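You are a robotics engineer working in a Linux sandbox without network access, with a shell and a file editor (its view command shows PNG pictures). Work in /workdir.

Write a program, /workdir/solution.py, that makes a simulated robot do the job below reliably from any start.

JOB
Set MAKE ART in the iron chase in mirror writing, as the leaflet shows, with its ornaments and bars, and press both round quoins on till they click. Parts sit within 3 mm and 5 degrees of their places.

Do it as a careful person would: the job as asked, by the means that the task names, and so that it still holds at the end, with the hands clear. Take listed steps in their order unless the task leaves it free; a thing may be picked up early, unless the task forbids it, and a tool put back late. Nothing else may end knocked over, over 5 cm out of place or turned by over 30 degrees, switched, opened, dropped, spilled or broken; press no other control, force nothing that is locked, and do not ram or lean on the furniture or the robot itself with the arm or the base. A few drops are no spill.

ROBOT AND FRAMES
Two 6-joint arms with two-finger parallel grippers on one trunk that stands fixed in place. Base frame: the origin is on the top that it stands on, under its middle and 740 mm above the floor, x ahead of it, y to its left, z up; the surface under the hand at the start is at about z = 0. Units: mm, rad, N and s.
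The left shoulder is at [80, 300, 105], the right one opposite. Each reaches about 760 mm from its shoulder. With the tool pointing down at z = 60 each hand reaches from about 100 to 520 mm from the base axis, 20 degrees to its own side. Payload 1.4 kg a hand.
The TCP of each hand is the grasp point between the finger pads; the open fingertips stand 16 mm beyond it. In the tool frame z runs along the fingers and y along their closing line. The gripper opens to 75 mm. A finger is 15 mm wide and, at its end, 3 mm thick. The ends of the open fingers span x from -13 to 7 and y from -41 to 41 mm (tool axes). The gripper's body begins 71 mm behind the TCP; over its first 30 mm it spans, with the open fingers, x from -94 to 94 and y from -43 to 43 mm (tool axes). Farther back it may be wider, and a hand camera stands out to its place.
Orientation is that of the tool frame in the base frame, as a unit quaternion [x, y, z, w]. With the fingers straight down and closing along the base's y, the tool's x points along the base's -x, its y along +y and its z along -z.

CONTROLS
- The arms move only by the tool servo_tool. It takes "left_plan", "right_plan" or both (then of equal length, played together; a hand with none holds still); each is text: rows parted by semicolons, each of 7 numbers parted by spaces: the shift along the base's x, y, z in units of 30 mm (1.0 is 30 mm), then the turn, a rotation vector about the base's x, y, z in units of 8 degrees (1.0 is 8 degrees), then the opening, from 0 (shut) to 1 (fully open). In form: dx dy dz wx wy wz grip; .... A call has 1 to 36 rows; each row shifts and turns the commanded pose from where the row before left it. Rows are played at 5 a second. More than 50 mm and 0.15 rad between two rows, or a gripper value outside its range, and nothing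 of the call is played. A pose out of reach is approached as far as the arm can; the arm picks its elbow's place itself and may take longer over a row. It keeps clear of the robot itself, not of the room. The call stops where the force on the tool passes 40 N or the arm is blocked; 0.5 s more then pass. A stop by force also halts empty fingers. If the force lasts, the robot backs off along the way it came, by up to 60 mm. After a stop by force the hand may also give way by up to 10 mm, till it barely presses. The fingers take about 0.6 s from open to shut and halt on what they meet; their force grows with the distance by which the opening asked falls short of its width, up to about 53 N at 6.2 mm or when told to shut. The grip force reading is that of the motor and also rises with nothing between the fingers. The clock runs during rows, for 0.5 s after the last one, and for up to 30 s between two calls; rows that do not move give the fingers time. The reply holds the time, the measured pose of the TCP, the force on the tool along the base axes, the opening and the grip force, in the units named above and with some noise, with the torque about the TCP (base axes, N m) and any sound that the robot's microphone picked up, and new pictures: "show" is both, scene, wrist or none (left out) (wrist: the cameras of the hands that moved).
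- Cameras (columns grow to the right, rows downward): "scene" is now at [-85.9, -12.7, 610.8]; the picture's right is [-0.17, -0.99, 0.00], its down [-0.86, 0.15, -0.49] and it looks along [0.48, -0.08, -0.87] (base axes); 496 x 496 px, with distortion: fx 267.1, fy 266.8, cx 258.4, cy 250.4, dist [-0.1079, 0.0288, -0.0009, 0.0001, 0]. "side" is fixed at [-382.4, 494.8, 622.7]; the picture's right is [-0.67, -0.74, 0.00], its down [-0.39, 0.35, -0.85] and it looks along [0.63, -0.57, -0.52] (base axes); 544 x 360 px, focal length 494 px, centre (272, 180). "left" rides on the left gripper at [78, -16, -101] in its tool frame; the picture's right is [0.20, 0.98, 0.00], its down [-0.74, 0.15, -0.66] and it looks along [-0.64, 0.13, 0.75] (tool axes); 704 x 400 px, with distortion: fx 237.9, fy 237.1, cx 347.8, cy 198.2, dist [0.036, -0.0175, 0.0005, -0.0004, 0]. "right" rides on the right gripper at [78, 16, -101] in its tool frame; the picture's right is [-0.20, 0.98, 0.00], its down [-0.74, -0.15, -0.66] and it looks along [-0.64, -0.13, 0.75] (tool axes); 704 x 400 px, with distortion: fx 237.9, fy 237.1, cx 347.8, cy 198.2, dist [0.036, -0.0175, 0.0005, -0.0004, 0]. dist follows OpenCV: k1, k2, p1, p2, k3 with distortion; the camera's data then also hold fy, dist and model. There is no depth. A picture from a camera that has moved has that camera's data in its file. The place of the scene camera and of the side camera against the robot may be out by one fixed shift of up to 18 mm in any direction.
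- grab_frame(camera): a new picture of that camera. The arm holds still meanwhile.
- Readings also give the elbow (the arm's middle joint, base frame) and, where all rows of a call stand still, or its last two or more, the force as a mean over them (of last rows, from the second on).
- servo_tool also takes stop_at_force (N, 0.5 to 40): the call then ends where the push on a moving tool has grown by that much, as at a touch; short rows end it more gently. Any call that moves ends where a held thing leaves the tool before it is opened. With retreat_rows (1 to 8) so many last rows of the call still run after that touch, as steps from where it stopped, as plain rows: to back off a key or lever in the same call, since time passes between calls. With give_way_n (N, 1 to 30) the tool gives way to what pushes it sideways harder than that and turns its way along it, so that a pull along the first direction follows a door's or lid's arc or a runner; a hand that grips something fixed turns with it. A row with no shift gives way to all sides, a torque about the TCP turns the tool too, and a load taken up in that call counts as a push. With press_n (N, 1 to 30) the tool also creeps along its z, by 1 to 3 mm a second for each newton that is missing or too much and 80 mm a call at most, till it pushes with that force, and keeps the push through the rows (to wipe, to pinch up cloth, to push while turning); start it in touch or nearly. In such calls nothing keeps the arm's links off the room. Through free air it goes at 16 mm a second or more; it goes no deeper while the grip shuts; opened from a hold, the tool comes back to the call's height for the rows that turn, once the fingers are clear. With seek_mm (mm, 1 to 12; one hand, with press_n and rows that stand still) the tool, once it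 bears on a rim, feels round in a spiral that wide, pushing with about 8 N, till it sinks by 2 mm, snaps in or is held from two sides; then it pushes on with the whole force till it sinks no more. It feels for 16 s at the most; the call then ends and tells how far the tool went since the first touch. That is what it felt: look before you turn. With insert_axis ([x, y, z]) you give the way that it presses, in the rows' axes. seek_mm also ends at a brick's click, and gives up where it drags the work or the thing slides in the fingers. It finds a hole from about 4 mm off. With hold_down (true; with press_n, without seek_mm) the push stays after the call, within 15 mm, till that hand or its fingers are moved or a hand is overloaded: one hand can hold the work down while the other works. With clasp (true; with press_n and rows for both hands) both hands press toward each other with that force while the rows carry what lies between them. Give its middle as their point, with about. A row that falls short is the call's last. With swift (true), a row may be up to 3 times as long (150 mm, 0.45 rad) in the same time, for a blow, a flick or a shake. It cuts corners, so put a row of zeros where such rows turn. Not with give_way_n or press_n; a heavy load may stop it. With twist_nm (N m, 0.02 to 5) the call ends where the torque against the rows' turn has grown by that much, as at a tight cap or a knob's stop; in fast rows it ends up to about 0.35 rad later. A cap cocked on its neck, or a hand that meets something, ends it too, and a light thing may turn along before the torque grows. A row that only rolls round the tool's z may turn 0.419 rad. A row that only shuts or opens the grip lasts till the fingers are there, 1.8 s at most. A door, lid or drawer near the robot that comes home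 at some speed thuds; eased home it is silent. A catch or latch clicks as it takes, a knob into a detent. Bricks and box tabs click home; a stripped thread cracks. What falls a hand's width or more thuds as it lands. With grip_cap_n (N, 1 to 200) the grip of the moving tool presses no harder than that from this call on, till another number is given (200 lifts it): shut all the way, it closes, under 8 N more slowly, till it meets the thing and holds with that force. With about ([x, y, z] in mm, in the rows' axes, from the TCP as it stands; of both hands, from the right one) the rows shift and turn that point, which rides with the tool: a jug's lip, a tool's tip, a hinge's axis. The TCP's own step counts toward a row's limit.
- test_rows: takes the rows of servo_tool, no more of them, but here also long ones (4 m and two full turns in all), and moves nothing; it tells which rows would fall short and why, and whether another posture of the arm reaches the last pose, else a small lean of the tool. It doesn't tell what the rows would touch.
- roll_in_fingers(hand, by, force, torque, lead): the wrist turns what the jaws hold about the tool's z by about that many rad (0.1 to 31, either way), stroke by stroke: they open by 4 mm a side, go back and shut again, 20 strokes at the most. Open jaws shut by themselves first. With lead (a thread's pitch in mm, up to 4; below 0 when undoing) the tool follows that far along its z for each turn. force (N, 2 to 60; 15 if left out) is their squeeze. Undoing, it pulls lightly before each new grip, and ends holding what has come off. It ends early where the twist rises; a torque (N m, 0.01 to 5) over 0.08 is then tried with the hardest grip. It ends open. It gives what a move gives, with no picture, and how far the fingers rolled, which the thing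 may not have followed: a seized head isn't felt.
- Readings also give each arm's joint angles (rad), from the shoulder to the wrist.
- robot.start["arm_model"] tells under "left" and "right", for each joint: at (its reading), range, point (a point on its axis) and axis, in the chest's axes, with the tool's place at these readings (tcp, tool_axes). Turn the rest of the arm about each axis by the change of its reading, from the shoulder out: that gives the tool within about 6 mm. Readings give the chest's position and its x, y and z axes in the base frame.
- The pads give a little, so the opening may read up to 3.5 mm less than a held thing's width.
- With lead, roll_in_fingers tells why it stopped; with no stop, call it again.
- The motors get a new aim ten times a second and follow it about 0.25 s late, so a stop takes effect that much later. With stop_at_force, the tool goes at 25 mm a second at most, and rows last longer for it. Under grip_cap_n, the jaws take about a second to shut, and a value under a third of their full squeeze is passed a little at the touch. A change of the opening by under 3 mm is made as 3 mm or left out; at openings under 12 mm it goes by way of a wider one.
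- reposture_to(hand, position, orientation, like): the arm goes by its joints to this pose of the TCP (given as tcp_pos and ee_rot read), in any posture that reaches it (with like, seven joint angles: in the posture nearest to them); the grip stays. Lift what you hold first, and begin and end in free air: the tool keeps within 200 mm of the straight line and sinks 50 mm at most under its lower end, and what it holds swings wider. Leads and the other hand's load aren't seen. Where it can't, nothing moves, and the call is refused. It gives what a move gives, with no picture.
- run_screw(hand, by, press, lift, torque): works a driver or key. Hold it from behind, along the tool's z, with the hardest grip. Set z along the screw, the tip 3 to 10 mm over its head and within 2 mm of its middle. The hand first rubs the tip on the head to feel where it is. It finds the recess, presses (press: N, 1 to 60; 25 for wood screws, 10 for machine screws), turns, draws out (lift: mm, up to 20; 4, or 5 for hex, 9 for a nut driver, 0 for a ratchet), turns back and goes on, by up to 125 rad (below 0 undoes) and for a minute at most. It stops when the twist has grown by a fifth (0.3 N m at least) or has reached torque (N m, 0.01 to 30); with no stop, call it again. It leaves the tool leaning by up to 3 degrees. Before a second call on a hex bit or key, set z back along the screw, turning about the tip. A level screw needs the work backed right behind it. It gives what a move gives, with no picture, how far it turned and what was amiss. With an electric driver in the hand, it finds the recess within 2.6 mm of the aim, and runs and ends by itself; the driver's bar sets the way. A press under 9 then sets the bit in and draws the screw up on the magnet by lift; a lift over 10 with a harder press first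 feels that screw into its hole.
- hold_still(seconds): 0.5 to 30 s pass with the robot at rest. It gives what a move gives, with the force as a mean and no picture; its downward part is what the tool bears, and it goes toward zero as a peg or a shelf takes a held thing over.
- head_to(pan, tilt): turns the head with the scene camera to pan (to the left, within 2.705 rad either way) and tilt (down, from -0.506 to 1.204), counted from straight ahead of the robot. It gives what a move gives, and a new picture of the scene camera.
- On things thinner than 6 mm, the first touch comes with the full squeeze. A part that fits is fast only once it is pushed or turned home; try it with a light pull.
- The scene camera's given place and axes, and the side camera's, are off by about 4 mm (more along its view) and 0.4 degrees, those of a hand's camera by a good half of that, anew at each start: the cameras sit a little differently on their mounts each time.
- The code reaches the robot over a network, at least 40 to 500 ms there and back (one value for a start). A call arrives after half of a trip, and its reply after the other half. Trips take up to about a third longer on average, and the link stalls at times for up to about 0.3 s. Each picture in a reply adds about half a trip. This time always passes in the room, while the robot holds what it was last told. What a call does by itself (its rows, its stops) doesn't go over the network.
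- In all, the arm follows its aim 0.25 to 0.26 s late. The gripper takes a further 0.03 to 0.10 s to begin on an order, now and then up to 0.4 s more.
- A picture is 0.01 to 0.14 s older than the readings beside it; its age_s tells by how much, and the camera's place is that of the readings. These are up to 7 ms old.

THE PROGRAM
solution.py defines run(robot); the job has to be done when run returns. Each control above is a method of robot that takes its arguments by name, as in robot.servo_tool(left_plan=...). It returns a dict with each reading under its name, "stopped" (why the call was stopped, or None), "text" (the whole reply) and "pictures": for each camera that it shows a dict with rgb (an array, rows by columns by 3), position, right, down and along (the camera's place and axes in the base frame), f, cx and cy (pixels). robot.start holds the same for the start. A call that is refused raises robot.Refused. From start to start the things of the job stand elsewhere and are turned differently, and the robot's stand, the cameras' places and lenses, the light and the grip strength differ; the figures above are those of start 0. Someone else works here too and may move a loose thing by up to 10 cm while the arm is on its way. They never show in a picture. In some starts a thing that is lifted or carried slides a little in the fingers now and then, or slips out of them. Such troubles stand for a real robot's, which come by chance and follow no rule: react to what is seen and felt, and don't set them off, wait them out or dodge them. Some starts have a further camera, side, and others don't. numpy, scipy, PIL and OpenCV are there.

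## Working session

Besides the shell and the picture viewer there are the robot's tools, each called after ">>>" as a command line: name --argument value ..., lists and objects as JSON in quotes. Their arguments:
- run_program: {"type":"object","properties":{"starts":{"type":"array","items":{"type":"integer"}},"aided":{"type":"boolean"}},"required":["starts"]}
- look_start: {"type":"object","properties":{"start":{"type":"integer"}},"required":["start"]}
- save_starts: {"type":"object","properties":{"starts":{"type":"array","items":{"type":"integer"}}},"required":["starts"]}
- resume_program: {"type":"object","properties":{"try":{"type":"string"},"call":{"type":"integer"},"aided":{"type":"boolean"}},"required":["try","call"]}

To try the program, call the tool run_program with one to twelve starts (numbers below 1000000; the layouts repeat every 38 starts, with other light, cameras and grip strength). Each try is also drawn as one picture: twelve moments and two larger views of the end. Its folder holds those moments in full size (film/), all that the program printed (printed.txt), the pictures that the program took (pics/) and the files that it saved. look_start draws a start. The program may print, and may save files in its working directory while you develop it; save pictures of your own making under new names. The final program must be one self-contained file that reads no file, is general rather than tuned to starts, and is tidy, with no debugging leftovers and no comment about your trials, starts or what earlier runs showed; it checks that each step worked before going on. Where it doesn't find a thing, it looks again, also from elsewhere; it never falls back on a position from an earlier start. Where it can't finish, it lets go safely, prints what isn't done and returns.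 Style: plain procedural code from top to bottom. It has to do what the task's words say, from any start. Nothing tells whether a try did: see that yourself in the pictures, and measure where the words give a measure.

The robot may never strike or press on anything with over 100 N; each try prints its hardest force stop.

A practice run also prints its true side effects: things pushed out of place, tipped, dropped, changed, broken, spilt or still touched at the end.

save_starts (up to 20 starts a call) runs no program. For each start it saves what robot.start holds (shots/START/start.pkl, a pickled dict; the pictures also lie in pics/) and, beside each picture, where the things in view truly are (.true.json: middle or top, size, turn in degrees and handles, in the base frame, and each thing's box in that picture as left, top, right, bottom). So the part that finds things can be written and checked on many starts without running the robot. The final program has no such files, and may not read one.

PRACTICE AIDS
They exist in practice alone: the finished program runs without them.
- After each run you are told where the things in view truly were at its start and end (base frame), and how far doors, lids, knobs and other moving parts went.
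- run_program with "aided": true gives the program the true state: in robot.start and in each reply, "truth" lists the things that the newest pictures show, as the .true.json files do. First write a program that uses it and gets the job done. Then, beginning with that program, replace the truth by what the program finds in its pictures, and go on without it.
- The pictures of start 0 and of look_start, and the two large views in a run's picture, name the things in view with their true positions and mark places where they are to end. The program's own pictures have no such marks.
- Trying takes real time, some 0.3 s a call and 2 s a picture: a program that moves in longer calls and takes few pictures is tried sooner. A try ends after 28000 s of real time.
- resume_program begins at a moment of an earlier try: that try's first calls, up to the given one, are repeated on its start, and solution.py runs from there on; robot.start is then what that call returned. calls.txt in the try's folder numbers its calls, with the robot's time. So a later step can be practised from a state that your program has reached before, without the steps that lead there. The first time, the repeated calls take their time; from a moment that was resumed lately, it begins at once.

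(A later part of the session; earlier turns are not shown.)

```bash
cd /workdir && cat > dev/meas.py <<'EOF'
import numpy as np, itertools, sys
P={'m':[(68.5,48.8,0)],'a':[(31.5,48.8,0),(51.5,-7.2,0)],'k':[(-2,48.8,0)],'e':[(-32.5,48.8,0)],'d':[(78.5,-7.2,0)],'r':[(18.5,-7.2,0)],'t':[(-12.5,-7.2,0)],'tree':[(-37.5,-7.2,0)],'l':[(20.5,20.8,0),(20.5,-35.2,0)],'s':[(-54.5,14.8,90)],'q':[(-75.5,14.2,0),(20.5,-56.8,0)]}
ORDER='m a k e d a r t tree l l s q q'.split()
for row in open(sys.argv[1]):
    if not row.strip(): continue
    name,rest=row.split(':'); v=np.array(rest.replace(';',' ').split(),float).reshape(15,3)
    c=v[0]; a=np.radians(c[2]); R=np.array([[np.cos(a),np.sin(a)],[-np.sin(a),np.cos(a)]])
    wd=wa=0; used=set()
    for k,p in zip(ORDER,v[1:]):
        l=R@(p[:2]-c[:2]); d,i=min((np.hypot(*(l-t[:2])),i) for i,t in enumerate(np.array(P[k])))
        assert (k,i) not in used; used.add((k,i))
        per=180 if k in 'd l s'.split() else 360
        an=0 if k=='q' else abs((p[2]-c[2]-P[k][i][2]+per/2)%per-per/2)
        wd=max(wd,d); wa=max(wa,an)
    print(name,'worst %.1f mm %.0f deg'%(wd,wa))
EOF
cat > dev/e036.txt <<'EOF'
2000: 295 -111 -99; 332 -186 -99; 280 -161 -99; 344 -117 -99; 348 -87 -99; 276 -188 81; 338 -150 -99; 285 -129 -99; 290 -98 -99; 294 -74 -99; 257 -125 -99; 312 -135 -99; 318 -59 -10; 236 -122 0; 321 -39 0
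2001: 299 10 -90; 348 -59 -90; 348 -22 -90; 348 12 -90; 348 42 -90; 292 -69 -90; 292 -42 -90; 292 -9 -90; 292 22 -90; 292 47 -90; 320 -11 90; 264 -11 -90; 313 65 -1; 313 85 0; 242 -10 0
2002: 349 -40 -90; 398 -109 -90; 398 -72 -90; 398 -38 -90; 398 -8 -90; 342 -119 90; 342 -92 -90; 342 -59 -90; 342 -28 -90; 342 -3 -90; 314 -61 90; 370 -61 90; 363 14 180; 292 -60 0; 363 35 0
2003: 268 -120 -3; 339 -75 -3; 319 -130 -3; 269 -71 -3; 238 -69 -3; 346 -131 -3; 302 -73 -3; 286 -128 -3; 255 -126 -3; 231 -125 -3; 286 -156 177; 289 -100 177; 214 -102 86; 193 -102 0; 285 -177 0
2004: 344 44 -176; 280 -10 -176; 292 47 -175; 350 -5 -175; 381 -2 -175; 265 45 5; 317 -7 -175; 325 50 -175; 356 52 -175; 380 54 -175; 322 78 5; 326 22 5; 400 34 -86; 320 99 0; 421 36 0
2005: 306 -94 -90; 354 -163 -90; 354 -126 -90; 354 -92 -90; 354 -62 -90; 298 -173 90; 298 -146 -90; 298 -113 -90; 298 -82 -90; 298 -57 -90; 326 -115 90; 270 -114 90; 320 -39 179; 319 -19 0; 249 -115 0
2006: 367 66 -91; 415 -3 -91; 359 14 -91; 416 67 -91; 416 98 -91; 359 -13 -91; 415 34 -91; 359 47 -91; 360 78 -91; 360 103 -91; 331 46 89; 387 45 89; 382 120 -1; 381 141 0; 310 46 0
2007: 377 -140 88; 330 -70 88; 329 -107 88; 328 -141 88; 327 -171 88; 386 -62 88; 385 -88 88; 384 -121 88; 383 -153 88; 383 -177 88; 412 -121 -92; 356 -119 88; 360 -194 178; 360 -215 0; 434 -122 0
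2008: 338 57 -132; 328 -27 -132; 353 1 -132; 375 25 -132; 396 48 -132; 280 3 48; 298 23 -132; 320 47 -132; 341 70 -132; 357 89 -132; 298 65 48; 340 28 48; 385 88 137; 399 104 0; 282 80 0
2009: 349 -140 -90; 398 -209 -90; 342 -192 -90; 398 -138 -90; 398 -108 -90; 342 -219 -90; 398 -172 -90; 342 -159 -90; 342 -128 -90; 341 -103 -90; 314 -160 90; 370 -161 -90; 364 -85 -1; 363 -65 0; 292 -160 0
2010: 357 153 -88; 408 86 -88; 407 123 -88; 406 157 -88; 405 188 -88; 353 74 -88; 352 101 -88; 351 134 -88; 350 165 -88; 349 190 -88; 323 132 -88; 379 134 -88; 370 209 -179; 369 229 0; 301 131 0
2011: 347 -2 -87; 400 -68 -87; 343 -55 -87; 396 2 -87; 394 33 -87; 345 -81 -87; 398 -31 -87; 341 -22 -87; 340 9 -87; 338 34 -87; 313 -25 -87; 369 -21 93; 358 53 -177; 357 74 0; 292 -25 0
EOF
python3 dev/meas.py dev/e036.txt; ls runs/036_start2008; head -20 runs/036_start2008/calls.txt | cut -c1-200; grep -c . runs/036_start2008/calls.txt
```

```text
2000 worst 1.2 mm 1 deg
2001 worst 0.9 mm 1 deg
2002 worst 0.9 mm 0 deg
2003 worst 0.9 mm 1 deg
2004 worst 1.2 mm 1 deg
2005 worst 1.3 mm 1 deg
2006 worst 1.5 mm 0 deg
2007 worst 1.3 mm 0 deg
2008 worst 1.1 mm 1 deg
2009 worst 0.9 mm 1 deg
2010 worst 1.0 mm 1 deg
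2011 worst 1.4 mm 0 deg
calls.txt
film
film.png
pics
printed.txt
solution.py
1 0.8 s test_rows
2 1.0 s test_rows
3 4.4 s servo_tool
4 5.9 s servo_tool
5 6.0 s grab_frame
6 6.4 s test_rows
7 6.8 s test_rows
8 7.1 s test_rows
9 7.2 s test_rows
10 10.7 s servo_tool
11 12.2 s servo_tool
12 12.3 s grab_frame
13 13.8 s head_to
14 15.3 s test_rows
15 15.4 s test_rows
16 17.3 s servo_tool
17 17.8 s test_rows
18 18.0 s test_rows
19 18.5 s test_rows
20 18.8 s test_rows
777
```

View /workdir/runs/036_start2008/film.png

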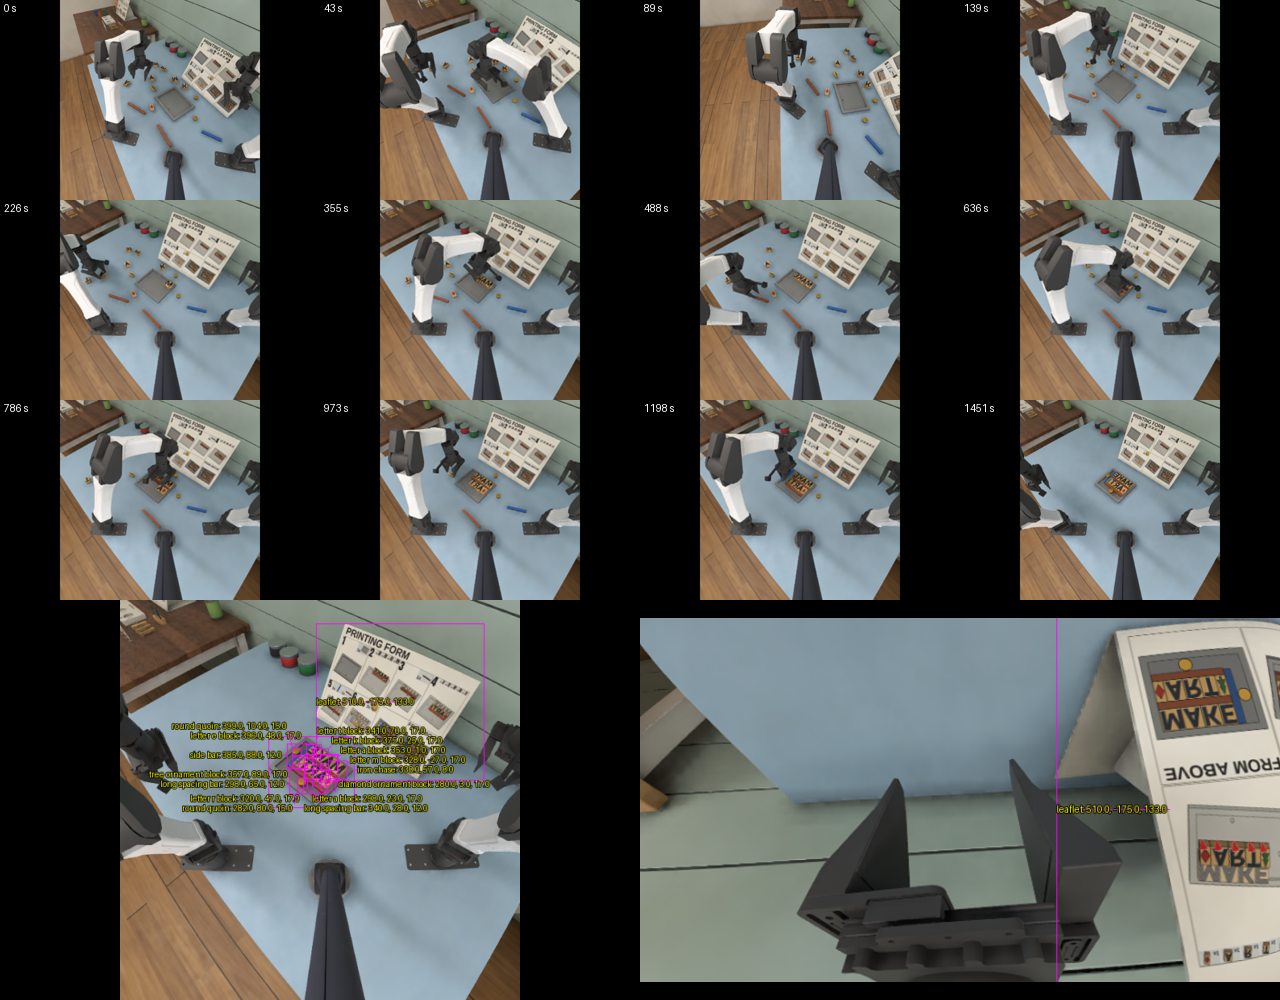

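>>> run_program --starts '[2012,2013,2014,2015,2016,2017,2018,2019,2020,2021,2022,2023]'

```text
start 2012: the program ran to its end; ended at 1424 s after 1021 calls; force stops 0; side effects: none; picture: runs/037_start2012/film.png
truly, at the start (base frame, mm): iron chase middle [376.0, -269.0, 8.0], turned -7.0 degrees; letter m block middle [114.0, 96.0, 12.0], turned -156.0 degrees; letter a block middle [274.0, 136.0, 12.0], turned -148.0 degrees; letter k block middle [175.0, -46.0, 12.0], turned 44.0 degrees; letter e block middle [176.0, 53.0, 12.0], turned -15.0 degrees; diamond ornament block middle [141.0, -238.0, 12.0], turned 50.0 degrees; letter a block middle [400.0, 55.0, 12.0], turned -59.0 degrees; letter r block middle [507.0, -114.0, 12.0], turned -154.0 degrees; letter t block middle [429.0, -70.0, 12.0], turned -61.0 degrees; tree ornament block middle [289.0, -55.0, 12.0], turned 69.0 degrees; long spacing bar middle [440.0, -560.0, 7.0], turned -166.0 degrees; long spacing bar middle [163.0, -364.0, 7.0], turned -92.0 degrees; side bar middle [514.0, -432.0, 7.0], turned -92.0 degrees; round quoin middle [359.0, -403.0, 10.0], turned -34.0 degrees; round quoin middle [245.0, -400.0, 10.0], turned 108.0 degrees; ink tin middle [684.0, 220.0, 28.0], turned 0.0 degrees
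truly, at the end (base frame, mm): iron chase middle [303.0, -277.0, 8.0], turned -6.0 degrees; letter m block middle [377.0, -236.0, 17.0], turned -6.0 degrees; letter a block middle [354.0, -290.0, 17.0], turned -6.0 degrees; letter k block middle [307.0, -228.0, 17.0], turned -6.0 degrees; letter e block middle [276.0, -225.0, 17.0], turned -6.0 degrees; diamond ornament block middle [381.0, -293.0, 17.0], turned -6.0 degrees; letter a block middle [340.0, -232.0, 17.0], turned -6.0 degrees; letter r block middle [322.0, -287.0, 17.0], turned -6.0 degrees; letter t block middle [291.0, -283.0, 17.0], turned -6.0 degrees; tree ornament block middle [266.0, -280.0, 17.0], turned -6.0 degrees; long spacing bar middle [326.0, -259.0, 12.0], turned 174.0 degrees; long spacing bar middle [320.0, -315.0, 12.0], turned -7.0 degrees; side bar middle [251.0, -256.0, 12.0], turned -96.0 degrees; round quoin middle [317.0, -336.0, 15.0], turned -29.0 degrees; round quoin middle [230.0, -255.0, 15.0], turned 51.0 degrees
Trying again: something lies beside the diamond
Trying again: found no way to take the diamond
The form is set and both quoins have clicked.

start 2013: the program ran to its end; ended at 1363 s after 757 calls; force stops 0; side effects: none; picture: runs/037_start2013/film.png
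truly, at the start (base frame, mm): iron chase middle [349.0, 60.0, 8.0], turned -90.0 degrees; letter m block middle [195.0, 318.0, 12.0], turned 15.0 degrees; letter a block middle [450.0, 237.0, 12.0], turned -69.0 degrees; letter k block middle [322.0, 244.0, 12.0], turned 85.0 degrees; letter e block middle [184.0, 469.0, 12.0], turned 115.0 degrees; diamond ornament block middle [228.0, 202.0, 12.0], turned 90.0 degrees; letter a block middle [390.0, 331.0, 12.0], turned -5.0 degrees; letter r block middle [187.0, -34.0, 12.0], turned -171.0 degrees; letter t block middle [316.0, 378.0, 12.0], turned 142.0 degrees; tree ornament block middle [177.0, 54.0, 12.0], turned -35.0 degrees; long spacing bar middle [173.0, -141.0, 7.0], turned -66.0 degrees; long spacing bar middle [540.0, -221.0, 7.0], turned -82.0 degrees; side bar middle [330.0, -314.0, 7.0], turned 179.0 degrees; round quoin middle [428.0, -75.0, 10.0], turned -63.0 degrees; round quoin middle [345.0, -169.0, 10.0], turned 106.0 degrees; leaflet middle [645.0, 90.0, 133.0], turned -95.0 degrees
truly, at the end (base frame, mm): iron chase middle [349.0, 60.0, 8.0], turned -90.0 degrees; letter m block middle [398.0, -9.0, 17.0], turned -90.0 degrees; letter a block middle [398.0, 28.0, 17.0], turned -90.0 degrees; letter k block middle [398.0, 62.0, 17.0], turned -90.0 degrees; letter e block middle [398.0, 92.0, 17.0], turned -90.0 degrees; diamond ornament block middle [342.0, -19.0, 17.0], turned -90.0 degrees; letter a block middle [342.0, 8.0, 17.0], turned -90.0 degrees; letter r block middle [342.0, 41.0, 17.0], turned -90.0 degrees; letter t block middle [342.0, 72.0, 17.0], turned -90.0 degrees; tree ornament block middle [342.0, 97.0, 17.0], turned -90.0 degrees; long spacing bar middle [370.0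, 39.0, 12.0], turned -90.0 degrees; long spacing bar middle [314.0, 39.0, 12.0], turned 90.0 degrees; side bar middle [363.0, 115.0, 12.0], turned 179.0 degrees; round quoin middle [363.0, 135.0, 15.0], turned -115.0 degrees; round quoin middle [292.0, 40.0, 15.0], turned 34.0 degrees
Trying again: lost sight of the diamond
The form is set and both quoins have clicked.

start 2014: the program ran to its end; ended at 1544 s after 784 calls; force stops 0; side effects: none; picture: runs/037_start2014/film.png
truly, at the start (base frame, mm): iron chase middle [298.0, -64.0, 8.0], turned -91.0 degrees; letter m block middle [335.0, 153.0, 12.0], turned -42.0 degrees; letter a block middle [251.0, 150.0, 12.0], turned -35.0 degrees; letter k block middle [465.0, 21.0, 12.0], turned -44.0 degrees; letter e block middle [109.0, 126.0, 12.0], turned -25.0 degrees; diamond ornament block middle [522.0, 230.0, 12.0], turned -71.0 degrees; letter a block middle [167.0, 201.0, 12.0], turned -27.0 degrees; letter r block middle [154.0, -262.0, 12.0], turned -179.0 degrees; letter t block middle [242.0, 275.0, 12.0], turned 150.0 degrees; tree ornament block middle [106.0, -111.0, 12.0], turned 153.0 degrees; long spacing bar middle [216.0, -293.0, 7.0], turned -89.0 degrees; long spacing bar middle [238.0, -444.0, 7.0], turned -18.0 degrees; side bar middle [306.0, -255.0, 7.0], turned -41.0 degrees; round quoin middle [349.0, -362.0, 10.0], turned 40.0 degrees; round quoin middle [431.0, -172.0, 10.0], turned 85.0 degrees; ink tin middle [634.0, 370.0, 28.0], turned 0.0 degrees
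truly, at the end (base frame, mm): iron chase middle [298.0, -64.0, 8.0], turned -91.0 degrees; letter m block middle [345.0, -134.0, 17.0], turned -91.0 degrees; letter a block middle [346.0, -97.0, 17.0], turned -91.0 degrees; letter k block middle [347.0, -64.0, 17.0], turned -91.0 degrees; letter e block middle [347.0, -33.0, 17.0], turned -91.0 degrees; diamond ornament block middle [289.0, -143.0, 17.0], turned -91.0 degrees; letter a block middle [290.0, -116.0, 17.0], turned -91.0 degrees; letter r block middle [290.0, -83.0, 17.0], turned -91.0 degrees; letter t block middle [291.0, -52.0, 17.0], turned -91.0 degrees; tree ornament block middle [291.0, -28.0, 17.0], turned -91.0 degrees; long spacing bar middle [262.0, -84.0, 12.0], turned -91.0 degrees; long spacing bar middle [318.0, -85.0, 12.0], turned 89.0 degrees; side bar middle [313.0, -10.0, 12.0], turned -2.0 degrees; round quoin middle [313.0, 11.0, 15.0], turned -160.0 degrees; round quoin middle [241.0, -84.0, 15.0], turned -37.0 degrees; ink tin middle [634.0, 370.0, 28.0], turned 0.0 degrees
Trying again: lost sight of the M
The form is set and both quoins have clicked.

start 2015: the program ran to its end; ended at 1217 s after 729 calls; force stops 0; side effects: none; picture: runs/037_start2015/film.png
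truly, at the start (base frame, mm): iron chase middle [323.0, 288.0, 8.0], turned 89.0 degrees; letter m block middle [355.0, 531.0, 12.0], turned -114.0 degrees; letter a block middle [421.0, 672.0, 12.0], turned -171.0 degrees; letter k block middle [163.0, 510.0, 12.0], turned -175.0 degrees; letter e block middle [276.0, 587.0, 12.0], turned 7.0 degrees; letter a block middle [394.0, 436.0, 12.0], turned -175.0 degrees; letter r block middle [190.0, 334.0, 12.0], turned 120.0 degrees; letter t block middle [304.0, 470.0, 12.0], turned 104.0 degrees; tree ornament block middle [439.0, 527.0, 12.0], turned 153.0 degrees; long spacing bar middle [399.0, -37.0, 7.0], turned 136.0 degrees; long spacing bar middle [196.0, 108.0, 7.0], turned -79.0 degrees; side bar middle [387.0, 93.0, 7.0], turned -102.0 degrees; round quoin middle [174.0, 257.0, 10.0], turned 129.0 degrees; round quoin middle [85.0, -45.0, 10.0], turned 158.0 degrees
truly, at the end (base frame, mm): iron chase middle [323.0, 288.0, 8.0], turned 89.0 degrees; letter m block middle [275.0, 358.0, 17.0], turned 89.0 degrees; letter a block middle [331.0, 340.0, 17.0], turned 89.0 degrees; letter k block middle [274.0, 287.0, 17.0], turned 89.0 degrees; letter e block middle [274.0, 256.0, 17.0], turned 89.0 degrees; diamond ornament block middle [331.0, 367.0, 17.0], turned 89.0 degrees; letter a block middle [275.0, 321.0, 17.0], turned 89.0 degrees; letter r block middle [330.0, 307.0, 17.0], turned 89.0 degrees; letter t block middle [330.0, 276.0, 17.0], turned 89.0 degrees; tree ornament block middle [329.0, 251.0, 17.0], turned 89.0 degrees; long spacing bar middle [358.0, 308.0, 12.0], turned 89.0 degrees; long spacing bar middle [302.0, 309.0, 12.0], turned -91.0 degrees; side bar middle [307.0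, 234.0, 12.0], turned -2.0 degrees; round quoin middle [380.0, 307.0, 15.0], turned 97.0 degrees; round quoin middle [308.0, 213.0, 15.0], turned 59.0 degrees; leaflet middle [586.0, 294.0, 133.0], turned -90.0 degrees
Trying again: lost sight of the A
The form is set and both quoins have clicked.

start 2016: the program ran to its end; ended at 1371 s after 808 calls; force stops 0; side effects: none; picture: runs/037_start2016/film.png
truly, at the start (base frame, mm): iron chase middle [349.0, -40.0, 8.0], turned -90.0 degrees; letter m block middle [392.0, 131.0, 12.0], turned 113.0 degrees; letter a block middle [171.0, 225.0, 12.0], turned -74.0 degrees; letter k block middle [465.0, 167.0, 12.0], turned 22.0 degrees; letter e block middle [301.0, 362.0, 12.0], turned 144.0 degrees; diamond ornament block middle [503.0, 69.0, 12.0], turned -51.0 degrees; letter a block middle [394.0, 298.0, 12.0], turned 57.0 degrees; letter r block middle [194.0, 291.0, 12.0], turned -172.0 degrees; letter t block middle [250.0, 159.0, 12.0], turned -135.0 degrees; tree ornament block middle [202.0, 73.0, 12.0], turned 163.0 degrees; long spacing bar middle [357.0, -242.0, 7.0], turned 37.0 degrees; long spacing bar middle [148.0, -4.0, 7.0], turned -27.0 degrees; side bar middle [435.0, -359.0, 7.0], turned 86.0 degrees; round quoin middle [489.0, -108.0, 10.0], turned 102.0 degrees; round quoin middle [327.0, -420.0, 10.0], turned -53.0 degrees; ink tin middle [699.0, 320.0, 28.0], turned 0.0 degrees
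truly, at the end (base frame, mm): iron chase middle [349.0, -40.0, 8.0], turned -90.0 degrees; letter m block middle [398.0, -109.0, 17.0], turned -90.0 degrees; letter a block middle [342.0, -92.0, 17.0], turned -90.0 degrees; letter k block middle [398.0, -38.0, 17.0], turned -90.0 degrees; letter e block middle [398.0, -8.0, 17.0], turned -90.0 degrees; diamond ornament block middle [342.0, -119.0, 17.0], turned -90.0 degrees; letter a block middle [398.0, -72.0, 17.0], turned -90.0 degrees; letter r block middle [342.0, -59.0, 17.0], turned -90.0 degrees; letter t block middle [342.0, -28.0, 17.0], turned -90.0 degrees; tree ornament block middle [342.0, -3.0, 17.0], turned -90.0 degrees; long spacing bar middle [370.0, -61.0, 12.0], turned 90.0 degrees; long spacing bar middle [314.0, -61.0, 12.0], turned -90.0 degrees; side bar middle [364.0, 14.0, 12.0], turned 0.0 degrees; round quoin middle [292.0, -60.0, 15.0], turned -178.0 degrees; round quoin middle [363.0, 35.0, 15.0], turned -39.0 degrees
The form is set and both quoins have clicked.

start 2017: the program ran to its end; ended at 1391 s after 903 calls; force stops 0; side effects: none; picture: runs/037_start2017/film.png
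truly, at the start (base frame, mm): iron chase middle [313.0, 120.0, 8.0], turned -6.0 degrees; letter m block middle [133.0, 421.0, 12.0], turned 54.0 degrees; letter a block middle [322.0, 306.0, 12.0], turned 92.0 degrees; letter k block middle [389.0, 465.0, 12.0], turned 143.0 degrees; letter e block middle [487.0, 182.0, 12.0], turned -19.0 degrees; diamond ornament block middle [150.0, 329.0, 12.0], turned 103.0 degrees; letter a block middle [530.0, 404.0, 12.0], turned 66.0 degrees; letter r block middle [93.0, 112.0, 12.0], turned -9.0 degrees; letter t block middle [314.0, 485.0, 12.0], turned -51.0 degrees; tree ornament block middle [477.0, 20.0, 12.0], turned 25.0 degrees; long spacing bar middle [138.0, -153.0, 7.0], turned -107.0 degrees; long spacing bar middle [416.0, -290.0, 7.0], turned 154.0 degrees; side bar middle [291.0, -71.0, 7.0], turned -163.0 degrees; round quoin middle [450.0, -125.0, 10.0], turned 109.0 degrees; round quoin middle [471.0, -56.0, 10.0], turned 78.0 degrees; leaflet middle [647.0, 65.0, 133.0], turned -91.0 degrees
truly, at the end (base frame, mm): iron chase middle [313.0, 120.0, 8.0], turned -6.0 degrees; letter m block middle [386.0, 161.0, 17.0], turned -6.0 degrees; letter a block middle [349.0, 165.0, 17.0], turned -6.0 degrees; letter k block middle [316.0, 168.0, 17.0], turned -6.0 degrees; letter e block middle [285.0, 172.0, 17.0], turned -6.0 degrees; diamond ornament block middle [390.0, 104.0, 17.0], turned -6.0 degrees; letter a block middle [364.0, 107.0, 17.0], turned -6.0 degrees; letter r block middle [331.0, 111.0, 17.0], turned -6.0 degrees; letter t block middle [300.0, 114.0, 17.0], turned -6.0 degrees; tree ornament block middle [275.0, 116.0, 17.0], turned -6.0 degrees; long spacing bar middle [335.0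, 138.0, 12.0], turned -6.0 degrees; long spacing bar middle [329.0, 82.0, 12.0], turned 174.0 degrees; side bar middle [260.0, 139.0, 12.0], turned -96.0 degrees; round quoin middle [239.0, 141.0, 15.0], turned 162.0 degrees; round quoin middle [327.0, 61.0, 15.0], turned 92.0 degrees
The form is set and both quoins have clicked.

start 2018: the program ran to its end; ended at 838 s after 461 calls; force stops 0; side effects: none; picture: runs/037_start2018/film.png
truly, at the start (base frame, mm): iron chase middle [364.0, 12.0, 8.0], turned 146.0 degrees; letter m block middle [558.0, 315.0, 12.0], turned 114.0 degrees; letter a block middle [421.0, 445.0, 12.0], turned -90.0 degrees; letter k block middle [388.0, 205.0, 12.0], turned -35.0 degrees; letter e block middle [293.0, 225.0, 12.0], turned -112.0 degrees; diamond ornament block middle [384.0, 300.0, 12.0], turned -10.0 degrees; letter a block middle [596.0, 248.0, 12.0], turned -116.0 degrees; letter r block middle [259.0, 384.0, 12.0], turned -63.0 degrees; letter t block middle [640.0, 437.0, 12.0], turned 144.0 degrees; tree ornament block middle [531.0, 445.0, 12.0], turned -114.0 degrees; long spacing bar middle [99.0, -52.0, 7.0], turned -120.0 degrees; long spacing bar middle [175.0, -78.0, 7.0], turned 34.0 degrees; side bar middle [234.0, 152.0, 7.0], turned -57.0 degrees; round quoin middle [191.0, 80.0, 10.0], turned -66.0 degrees; round quoin middle [197.0, -221.0, 10.0], turned 65.0 degrees; leaflet middle [484.0, -220.0, 133.0], turned -134.0 degrees
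truly, at the end (base frame, mm): iron chase middle [364.0, 12.0, 8.0], turned 146.0 degrees; letter m block middle [280.0, 10.0, 17.0], turned 146.0 degrees; letter a block middle [311.0, -11.0, 17.0], turned 146.0 degrees; letter k block middle [338.0, -30.0, 17.0], turned 146.0 degrees; letter e block middle [365.0, -47.0, 17.0], turned 146.0 degrees; diamond ornament block middle [303.0, 63.0, 17.0], turned -34.0 degrees; letter a block middle [325.0, 47.0, 17.0], turned 146.0 degrees; letter r block middle [352.0, 29.0, 17.0], turned 146.0 degrees; letter t block middle [677.0, 375.0, 12.0], turned 149.0 degrees; tree ornament block middle [531.0, 445.0, 12.0], turned -114.0 degrees; long spacing bar middle [336.0, 5.0, 12.0], turned -34.0 degrees; long spacing bar middle [175.0, -78.0, 7.0], turned 34.0 degrees; side bar middle [234.0, 152.0, 7.0], turned -57.0 degrees; round quoin middle [191.0, 80.0, 10.0], turned -66.0 degrees; round quoin middle [197.0, -221.0, 10.0], turned 65.0 degrees; leaflet middle [484.0, -220.0, 133.0], turned -134.0 degrees
Trying again: lost sight of the T
Trying again: found no way to take the T
Trying again: found no way to take the T
Trying again: found no way to take the T
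Trying again: found no way to take the T
Trying again: found no way to take the T
Trying again: found no way to take the T
Trying again: found no way to take the T
Trying again: found no way to take the T
Trying again: found no way to take the T
Trying again: found no way to take the T
Trying again: found no way to take the T
Trying again: found no way to take the T
Trying again: found no way to take the T
Trying again: found no way to take the T
Trying again: found no way to take the T
Trying again: found no way to take the T
Trying again: found no way to take the T
Trying again: found no way to take the T
Trying again: found no way to take the T
Trying again: found no way to take the T
Trying again: found no way to take the T
Trying again: found no way to take the T
Trying again: found no way to take the T
Trying again: found no way to take the T
Stopped: too many setbacks
Not done: the T of place 9
Not done: the tree of place 10
Not done: the long bar of place 11
Not done: the side bar of place 12
Not done: the quoin of place 13
Not done: the quoin of place 14

start 2019: the program ran to its end; ended at 1406 s after 880 calls; force stops 0; side effects: none; picture: runs/037_start2019/film.png
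truly, at the start (base frame, mm): iron chase middle [303.0, 223.0, 8.0], turned -94.0 degrees; letter m block middle [402.0, 375.0, 12.0], turned 114.0 degrees; letter a block middle [362.0, 488.0, 12.0], turned 54.0 degrees; letter k block middle [239.0, 408.0, 12.0], turned 127.0 degrees; letter e block middle [444.0, 235.0, 12.0], turned -110.0 degrees; diamond ornament block middle [181.0, 474.0, 12.0], turned -32.0 degrees; letter a block middle [454.0, 535.0, 12.0], turned -34.0 degrees; letter r block middle [331.0, 639.0, 12.0], turned -144.0 degrees; letter t block middle [165.0, 378.0, 12.0], turned -41.0 degrees; tree ornament block middle [172.0, 249.0, 12.0], turned -63.0 degrees; long spacing bar middle [318.0, -24.0, 7.0], turned 160.0 degrees; long spacing bar middle [105.0, -30.0, 7.0], turned -126.0 degrees; side bar middle [89.0, 120.0, 7.0], turned -36.0 degrees; round quoin middle [279.0, 75.0, 10.0], turned 12.0 degrees; round quoin middle [329.0, -166.0, 10.0], turned 78.0 degrees; ink tin middle [634.0, 670.0, 28.0], turned 0.0 degrees
truly, at the end (base frame, mm): iron chase middle [303.0, 223.0, 8.0], turned -94.0 degrees; letter m block middle [347.0, 151.0, 17.0], turned -94.0 degrees; letter a block middle [350.0, 188.0, 17.0], turned -94.0 degrees; letter k block middle [352.0, 221.0, 17.0], turned -94.0 degrees; letter e block middle [355.0, 252.0, 17.0], turned -94.0 degrees; diamond ornament block middle [290.0, 145.0, 17.0], turned 86.0 degrees; letter a block middle [292.0, 171.0, 17.0], turned -94.0 degrees; letter r block middle [295.0, 204.0, 17.0], turned -94.0 degrees; letter t block middle [297.0, 235.0, 17.0], turned -94.0 degrees; tree ornament block middle [299.0, 260.0, 17.0], turned -94.0 degrees; long spacing bar middle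 [267.0, 205.0, 12.0], turned 86.0 degrees; long spacing bar middle [323.0, 201.0, 12.0], turned 86.0 degrees; side bar middle [322.0, 276.0, 12.0], turned -6.0 degrees; round quoin middle [323.0, 297.0, 15.0], turned -27.0 degrees; round quoin middle [245.0, 207.0, 15.0], turned -109.0 degrees; leaflet middle [595.0, 221.0, 133.0], turned -94.0 degrees
Trying again: the M slipped out of the fingers
Trying again: the quoin slipped out of the fingers
The form is set and both quoins have clicked.

start 2020: the program ran to its end; ended at 1557 s after 916 calls; force stops 0; side effects: none; picture: runs/037_start2020/film.png
truly, at the start (base frame, mm): iron chase middle [357.0, -173.0, 8.0], turned -92.0 degrees; letter m block middle [350.0, 16.0, 12.0], turned 87.0 degrees; letter a block middle [331.0, 145.0, 12.0], turned 55.0 degrees; letter k block middle [254.0, 83.0, 12.0], turned -145.0 degrees; letter e block middle [453.0, 209.0, 12.0], turned -47.0 degrees; diamond ornament block middle [375.0, 309.0, 12.0], turned 98.0 degrees; letter a block middle [177.0, 135.0, 12.0], turned 162.0 degrees; letter r block middle [530.0, 79.0, 12.0], turned 8.0 degrees; letter t block middle [182.0, 229.0, 12.0], turned 80.0 degrees; tree ornament block middle [468.0, 23.0, 12.0], turned 156.0 degrees; long spacing bar middle [501.0, -159.0, 7.0], turned 86.0 degrees; long spacing bar middle [381.0, -434.0, 7.0], turned 70.0 degrees; side bar middle [178.0, -193.0, 7.0], turned 44.0 degrees; round quoin middle [285.0, -437.0, 10.0], turned 109.0 degrees; leaflet middle [642.0, -189.0, 133.0], turned -94.0 degrees; ink tin middle [684.0, 320.0, 28.0], turned 0.0 degrees
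truly, at the end (base frame, mm): iron chase middle [357.0, -173.0, 8.0], turned -92.0 degrees; letter m block middle [403.0, -244.0, 17.0], turned -92.0 degrees; letter a block middle [347.0, -225.0, 17.0], turned -92.0 degrees; letter k block middle [406.0, -173.0, 17.0], turned -92.0 degrees; letter e block middle [407.0, -143.0, 17.0], turned -92.0 degrees; diamond ornament block middle [346.0, -252.0, 17.0], turned -92.0 degrees; letter a block middle [404.0, -207.0, 17.0], turned -92.0 degrees; letter r block middle [349.0, -192.0, 17.0], turned -92.0 degrees; letter t block middle [350.0, -161.0, 17.0], turned -92.0 degrees; tree ornament block middle [351.0, -136.0, 17.0], turned -92.0 degrees; long spacing bar middle [321.0, -192.0, 12.0], turned 88.0 degrees; long spacing bar middle [377.0, -195.0, 12.0], turned 88.0 degrees; side bar middle [374.0, -119.0, 12.0], turned 177.0 degrees; round quoin middle [374.0, -98.0, 15.0], turned 69.0 degrees; round quoin middle [299.0, -191.0, 15.0], turned -141.0 degrees
Trying again: lost sight of the quoin
The form is set and both quoins have clicked.

start 2021: the program ran to its end; ended at 1619 s after 824 calls; force stops 0; side effects: none; picture: runs/037_start2021/film.png
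truly, at the start (base frame, mm): iron chase middle [361.0, -129.0, 8.0], turned -97.0 degrees; letter m block middle [299.0, 51.0, 12.0], turned 162.0 degrees; letter a block middle [331.0, 192.0, 12.0], turned -72.0 degrees; letter k block middle [457.0, 81.0, 12.0], turned -64.0 degrees; letter e block middle [233.0, 231.0, 12.0], turned 68.0 degrees; diamond ornament block middle [545.0, 83.0, 12.0], turned -21.0 degrees; letter a block middle [422.0, 235.0, 12.0], turned -174.0 degrees; letter r block middle [331.0, -310.0, 12.0], turned -93.0 degrees; letter t block middle [593.0, 220.0, 12.0], turned 38.0 degrees; tree ornament block middle [217.0, 66.0, 12.0], turned -102.0 degrees; long spacing bar middle [471.0, -333.0, 7.0], turned -80.0 degrees; long spacing bar middle [380.0, -476.0, 7.0], turned -49.0 degrees; side bar middle [253.0, -333.0, 7.0], turned 108.0 degrees; round quoin middle [201.0, -192.0, 10.0], turned -72.0 degrees; round quoin middle [418.0, -310.0, 10.0], turned -142.0 degrees; leaflet middle [634.0, -194.0, 133.0], turned -88.0 degrees
truly, at the end (base frame, mm): iron chase middle [361.0, -129.0, 8.0], turned -97.0 degrees; letter m block middle [401.0, -203.0, 17.0], turned -97.0 degrees; letter a block middle [406.0, -166.0, 17.0], turned -97.0 degrees; letter k block middle [410.0, -133.0, 17.0], turned -97.0 degrees; letter e block middle [414.0, -102.0, 17.0], turned -97.0 degrees; diamond ornament block middle [344.0, -206.0, 17.0], turned -97.0 degrees; letter a block middle [348.0, -180.0, 17.0], turned -97.0 degrees; letter r block middle [352.0, -147.0, 17.0], turned -97.0 degrees; letter t block middle [355.0, -116.0, 17.0], turned -97.0 degrees; tree ornament block middle [359.0, -91.0, 17.0], turned -97.0 degrees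; long spacing bar middle [379.0, -152.0, 12.0], turned -97.0 degrees; long spacing bar middle [324.0, -145.0, 12.0], turned 83.0 degrees; side bar middle [382.0, -76.0, 12.0], turned 173.0 degrees; round quoin middle [384.0, -55.0, 15.0], turned -87.0 degrees; round quoin middle [302.0, -142.0, 15.0], turned 128.0 degrees
Trying again: lost sight of the diamond
Trying again: the quoin slipped out of the fingers
The form is set and both quoins have clicked.

start 2022: the program ran to its end; ended at 1683 s after 787 calls; force stops 0; side effects: none; picture: runs/037_start2022/film.png
truly, at the start (base frame, mm): iron chase middle [349.0, -140.0, 8.0], turned -90.0 degrees; letter m block middle [227.0, 9.0, 12.0], turned -155.0 degrees; letter a block middle [89.0, 140.0, 12.0], turned -33.0 degrees; letter k block middle [484.0, 233.0, 12.0], turned -88.0 degrees; letter e block middle [411.0, 137.0, 12.0], turned 102.0 degrees; diamond ornament block middle [476.0, 132.0, 12.0], turned -101.0 degrees; letter a block middle [99.0, 52.0, 12.0], turned -55.0 degrees; letter r block middle [316.0, 43.0, 12.0], turned 31.0 degrees; letter t block middle [406.0, 47.0, 12.0], turned -104.0 degrees; tree ornament block middle [271.0, 115.0, 12.0], turned 115.0 degrees; long spacing bar middle [137.0, -152.0, 7.0], turned -21.0 degrees; long spacing bar middle [481.0, -368.0, 7.0], turned 102.0 degrees; side bar middle [409.0, -344.0, 7.0], turned -86.0 degrees; round quoin middle [262.0, -273.0, 10.0], turned 88.0 degrees; round quoin middle [176.0, -316.0, 10.0], turned -177.0 degrees; ink tin middle [684.0, 320.0, 28.0], turned 0.0 degrees
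truly, at the end (base frame, mm): iron chase middle [349.0, -140.0, 8.0], turned -90.0 degrees; letter m block middle [398.0, -209.0, 17.0], turned -90.0 degrees; letter a block middle [398.0, -172.0, 17.0], turned -90.0 degrees; letter k block middle [398.0, -138.0, 17.0], turned -90.0 degrees; letter e block middle [398.0, -108.0, 17.0], turned -90.0 degrees; diamond ornament block middle [342.0, -219.0, 17.0], turned 90.0 degrees; letter a block middle [342.0, -192.0, 17.0], turned -90.0 degrees; letter r block middle [342.0, -159.0, 17.0], turned -90.0 degrees; letter t block middle [342.0, -128.0, 17.0], turned -90.0 degrees; tree ornament block middle [342.0, -103.0, 17.0], turned -90.0 degrees; long spacing bar middle [370.0, -161.0, 12.0], turned 90.0 degrees; long spacing bar middle [314.0, -160.0, 12.0], turned -90.0 degrees; side bar middle [364.0, -85.0, 12.0], turned -1.0 degrees; round quoin middle [363.0, -65.0, 15.0], turned -144.0 degrees; round quoin middle [292.0, -160.0, 15.0], turned -131.0 degrees
The form is set and both quoins have clicked.

start 2023: the program ran to its end; ended at 1516 s after 756 calls; force stops 0; side effects: none; picture: runs/037_start2023/film.png
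truly, at the start (base frame, mm): iron chase middle [349.0, -40.0, 8.0], turned -90.0 degrees; letter m block middle [194.0, 56.0, 12.0], turned -72.0 degrees; letter a block middle [361.0, 284.0, 12.0], turned -24.0 degrees; letter k block middle [475.0, 172.0, 12.0], turned 21.0 degrees; letter e block middle [543.0, 282.0, 12.0], turned 10.0 degrees; diamond ornament block middle [322.0, 377.0, 12.0], turned 79.0 degrees; letter a block middle [310.0, 150.0, 12.0], turned -32.0 degrees; letter r block middle [271.0, 249.0, 12.0], turned -128.0 degrees; letter t block middle [184.0, 379.0, 12.0], turned -76.0 degrees; tree ornament block middle [204.0, -39.0, 12.0], turned 27.0 degrees; long spacing bar middle [374.0, -302.0, 7.0], turned 61.0 degrees; long spacing bar middle [289.0, -300.0, 7.0], turned -88.0 degrees; side bar middle [249.0, -247.0, 7.0], turned -82.0 degrees; round quoin middle [474.0, -49.0, 10.0], turned -132.0 degrees; round quoin middle [462.0, -201.0, 10.0], turned -101.0 degrees; ink tin middle [699.0, 320.0, 28.0], turned 0.0 degrees
truly, at the end (base frame, mm): iron chase middle [349.0, -40.0, 8.0], turned -90.0 degrees; letter m block middle [398.0, -109.0, 17.0], turned -90.0 degrees; letter a block middle [342.0, -92.0, 17.0], turned -90.0 degrees; letter k block middle [398.0, -38.0, 17.0], turned -90.0 degrees; letter e block middle [398.0, -7.0, 17.0], turned -90.0 degrees; diamond ornament block middle [342.0, -119.0, 17.0], turned -90.0 degrees; letter a block middle [398.0, -72.0, 17.0], turned -90.0 degrees; letter r block middle [342.0, -59.0, 17.0], turned -90.0 degrees; letter t block middle [342.0, -28.0, 17.0], turned -90.0 degrees; tree ornament block middle [342.0, -3.0, 17.0], turned -90.0 degrees; long spacing bar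 middle [370.0, -61.0, 12.0], turned 90.0 degrees; long spacing bar middle [314.0, -61.0, 12.0], turned 90.0 degrees; side bar middle [364.0, 14.0, 12.0], turned 180.0 degrees; round quoin middle [363.0, 35.0, 15.0], turned -73.0 degrees; round quoin middle [292.0, -60.0, 15.0], turned 142.0 degrees
The form is set and both quoins have clicked.
```

View /workdir/runs/037_start2018/film.png

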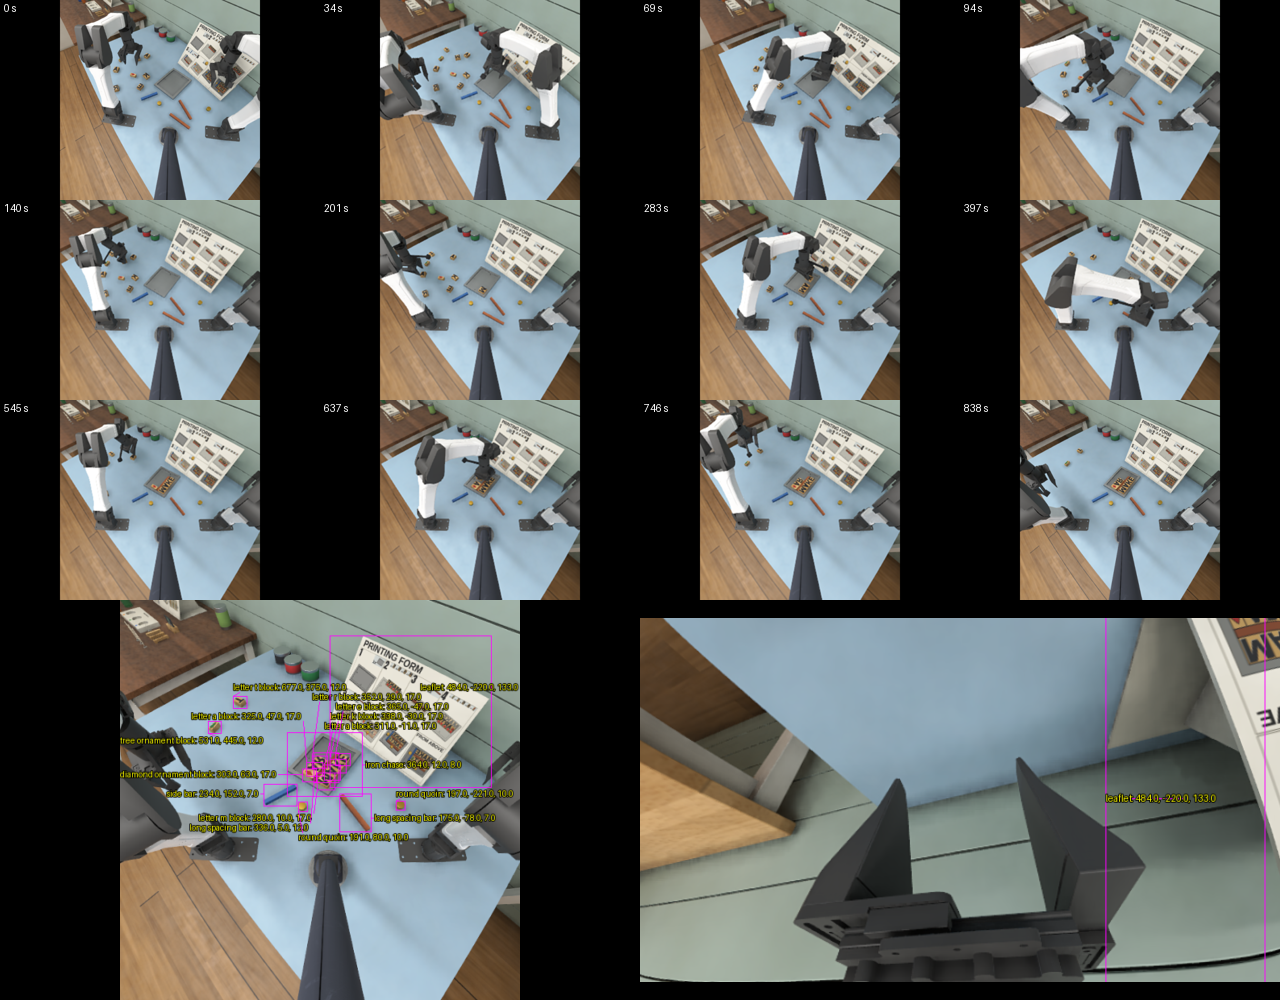

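```bash
cd /workdir && ls runs/037_start2018/pics | tail -30; cat dev/fake.py; cat dev/lib.py; cat dev/c1.py
```

```text
466_left.json
466_left.png
469_left.json
469_left.png
472_left.json
472_left.png
475_left.json
475_left.png
478_left.json
478_left.png
481_left.json
481_left.png
484_left.json
484_left.png
488_left.json
488_left.png
491_left.json
491_left.png
494_left.json
494_left.png
497_left.json
497_left.png
500_left.json
500_left.png
503_left.json
503_left.png
506_left.json
506_left.png
510_left.json
510_left.png
exec(open('dev/c1.py').read())
LOG=[]
def trace(what, job, *a):
    if what=='say' and a[0] in ('SETBACK','CANNOT work at','BARRED'): LOG.append(' '.join(str(x) for x in a)[:70])
    if what=='say' and a[0]=='PLAN': LOG.append('%s:%s%.0f%s'%(a[1][:4],a[2][0],a[6],'' if a[7] is None else '>'))
    if what=='travel' and a[1]<0: LOG.append('(route %s %.2f)'%(a[0].hand[0],a[1]))
class Fake:
    class Refused(Exception): pass
    def __init__(s,st,leaf):
        s.start=st;s.q={h:read_joints(h,st) for h in HANDS};s.cmd=dict(s.q);s.open={h:75. for h in HANDS};s.leaf=leaf;s.least=(999,);s.calls=0;s.tests=0
    def rows(s,k):
        h=[h for h in HANDS if h+'_plan' in k][0];T=fk(h,s.cmd[h]);out=[]
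        for r in k[h+'_plan'].split(';'):
            r=np.array(r.split(),float);T=frame(rot(np.radians(r[3:6]*8))@T[:3,:3],T[:3,3]+30*r[:3]);out.append((ik(h,T),T,r[6]*75))
        assert len(out)<=36
        return h,out
    def bad(s,h,T): return foot_room(h,T[None])[0]<-3 or clearance([T],hand_balls(h,0)[-30:],robot_boxes()[:9])<0
    def test_rows(s,**k):
        h,out=s.rows(k);s.tests+=1
        for n,(q,T,o) in enumerate(out):
            if s.bad(h,T): return {'text':'would fall short: row %d'%(n+1)}
        return {'text':'ok'}
    def servo_tool(s,**k):
        h,out=s.rows(k);s.calls+=1;arm=s.job.arms[h];text=''
        for q,T,o in out:
            s.cmd[h]=q;back,forth=friction(arm,q);s.q[h]=np.clip(s.q[h],q-forth,q-back)
            s.open[h]=o if o>0 or s.width is None else s.width-1.5
            if s.pressing: continue
            P,pts,_=chain(h,s.q[h]);fore=np.linspace(pts[2],pts[3],6)
            c=min(clearance([P],hand_balls(h,s.open[h]),s.leaf),distances(fore,s.leaf).min()-30)
            s.least=min(s.least,(round(c,1),s.calls,h))
        T=fk(h,s.q[h])
        return {h+'_ee_rot':Rotation.from_matrix(T[:3,:3]).as_quat(),h+'_tcp_pos':T[:3,3],h+'_opening':s.open[h],'stopped':None,'text':'heard: click' if s.pressing else ''}
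def sim(s,chase_shift=(0,0)):
    global look,see_chase,see_loose,see_seated,see_held,note_parts,bear,pick,let_go,search_table
    st=pickle.load(open(f'shots/{s}/start.pkl','rb'));LOG.clear()
    job=Record(robot=None,arms={h:new_arm(h,st) for h in HANDS},belief=np.zeros(21),doubt=np.diag(FIRST_DOUBT**2),parts=[],hand='left',bare=np.zeros(GROUND.shape[:2],bool),chase=np.eye(4),lost_at=None,chase_lost=False,clicked=False)
    v=scene_view(job,st);assert find_leaflet(job,[v]);note_ground(job,v)
    leaf=[box(inv(job.furniture[0][0]),(-212,0,-5),(212,312,0)),job.furniture[1]]
    R=job.robot=Fake(st,leaf);R.job=job;R.width=None;R.pressing=False
    look=lambda job,arm:0
    see_chase=see_loose=see_seated=see_held=lambda *a:True
    note_parts=search_table=lambda *a:None
    def bear(job,arm,point,force):
        R.pressing=True;send(job,arm,[],still=1);R.pressing=False
    def pick(job,part,plan):
        R.width=plan.grip.width;PICK(job,part,plan)
    def let_go(job,arm,o):
        R.width=None;LET(job,arm,o)
    try:
        for arm in job.arms.values(): park(job,arm);LOG.append('rest %.1f'%arm.rest)
        LOG.append('least %s'%(R.least,))
        if MODE=='park': return
        job.chase=[true_pose(t) for t in A[s] if 'chase' in t['name']][0]
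        for hand in HANDS: LOG.append('cal %d'%len(calibrate(job,hand)))
        job.parts=[new_part(NAMES[t['name']],true_pose(t)) for t in A[s] if t['name'] in NAMES]
        for p in job.parts:
            if not any(look_pose(job,a,p.pose[:3,3]) is not None for a in job.arms.values()): LOG.append('NOLOOK '+p.kind)
        job.bare=cv2.morphologyEx(job.bare.astype(np.uint8),cv2.MORPH_CLOSE,np.ones((15,15),np.uint8))>0
        set_form(job);stand_back(job)
    except GiveUp as e: LOG.append('GIVEUP %s'%e)
    LOG.append('least %s calls %d tests %d'%(R.least,R.calls,R.tests))
    return job
PICK,LET,PLANP=pick,let_go,plan_push
def plan_push(job,part,axis,gap):
    r=PLANP(job,part,axis,gap)
    if r is None: LOG.append('NOPUSH(%d,%.0f)'%(axis,gap))
    elif r[2]<5: LOG.append('(back %.1f ax%d)'%(r[2],axis))
    return r
MODE=sys.argv[1]
if __name__=='__main__' and MODE!='lib':
    for s in map(int,sys.argv[2:]):
        t0=time.time();sim(s);print(s,' '.join(LOG),'%.0fs'%(time.time()-t0),flush=True)
import pickle,time,glob,sys,json,os
exec(''.join(open(f).read() for f in sorted(glob.glob('/workdir/src/*.py'))))
np.set_printoptions(suppress=True,linewidth=220,precision=2)
def trace(*a): pass
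def pic(run,k): return sorted([f for f in glob.glob(f'/workdir/runs/{run}/pics/*.png') if not os.path.basename(f).startswith('000_')],key=lambda f:int(os.path.basename(f).split('_')[0]))[k-1-int(open(f'/workdir/runs/{run}/npics.txt').read())]
def load_view(run,rec):
    f=pic(run,rec['call'])
    rgb=cv2.imread(f)[:,:,::-1].astype(np.float32)
    return Record(pose=rec['cam'],K=rec['K'],dist=rec['dist'],rgb=rgb,free=np.ones(rgb.shape[:2],np.uint8))
def draw(view,items,s=2):
    im=cv2.resize(view.rgb[:,:,::-1].astype(np.uint8),None,fx=s,fy=s,interpolation=cv2.INTER_CUBIC)
    for kind,pose in items:
        T=inv(view.pose)@pose;E=edges_of(kind,inv(T)[:3,3])
        for p in pixels(view,apply(T,E[:,:3])): cv2.circle(im,tuple(np.rint((p+.5)*s-.5).astype(int).tolist()),1,(0,255,0),-1)
    return im
def show(run,calls,s=2,out='/workdir/v/a.png',cols=1,crop=None):
    V=pickle.load(open(f'/workdir/runs/{run}/views.pkl','rb'));ims=[]
    for c in calls:
        R=[r for r in V if r['call']==c]
        if R: im=draw(load_view(run,R[-1]),[(r['kind'],r['pose']) for r in R],s)
        else: im=cv2.resize(cv2.imread(pic(run,c)),None,fx=s,fy=s,interpolation=cv2.INTER_CUBIC)
        if crop: im=im[int(crop[1]*s):int(crop[3]*s),int(crop[0]*s):int(crop[2]*s)]
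        ims.append(cv2.putText(np.ascontiguousarray(im),str(c),(5,22),0,.7,(0,0,255),2))
    H=max(i.shape[0] for i in ims);W=max(i.shape[1] for i in ims)
    ims=[cv2.copyMakeBorder(i,0,H-i.shape[0],0,W-i.shape[1],0) for i in ims]
    while len(ims)%cols: ims.append(ims[0]*0)
    cv2.imwrite(out,np.vstack([np.hstack(ims[i:i+cols]) for i in range(0,len(ims),cols)]))
exec(open('dev/lib.py').read())
A=pickle.load(open('allt.pkl','rb'))
NAMES = {'letter %s block' % k.lower(): k for k in 'MAKERT'}
NAMES.update({'diamond ornament block': 'diamond', 'tree ornament block': 'tree', 'long spacing bar': 'long bar', 'side bar': 'side bar', 'round quoin': 'quoin'})
def true_pose(t): return flat(t['centre'][0], t['centre'][1], np.radians(t['yaw']))
```

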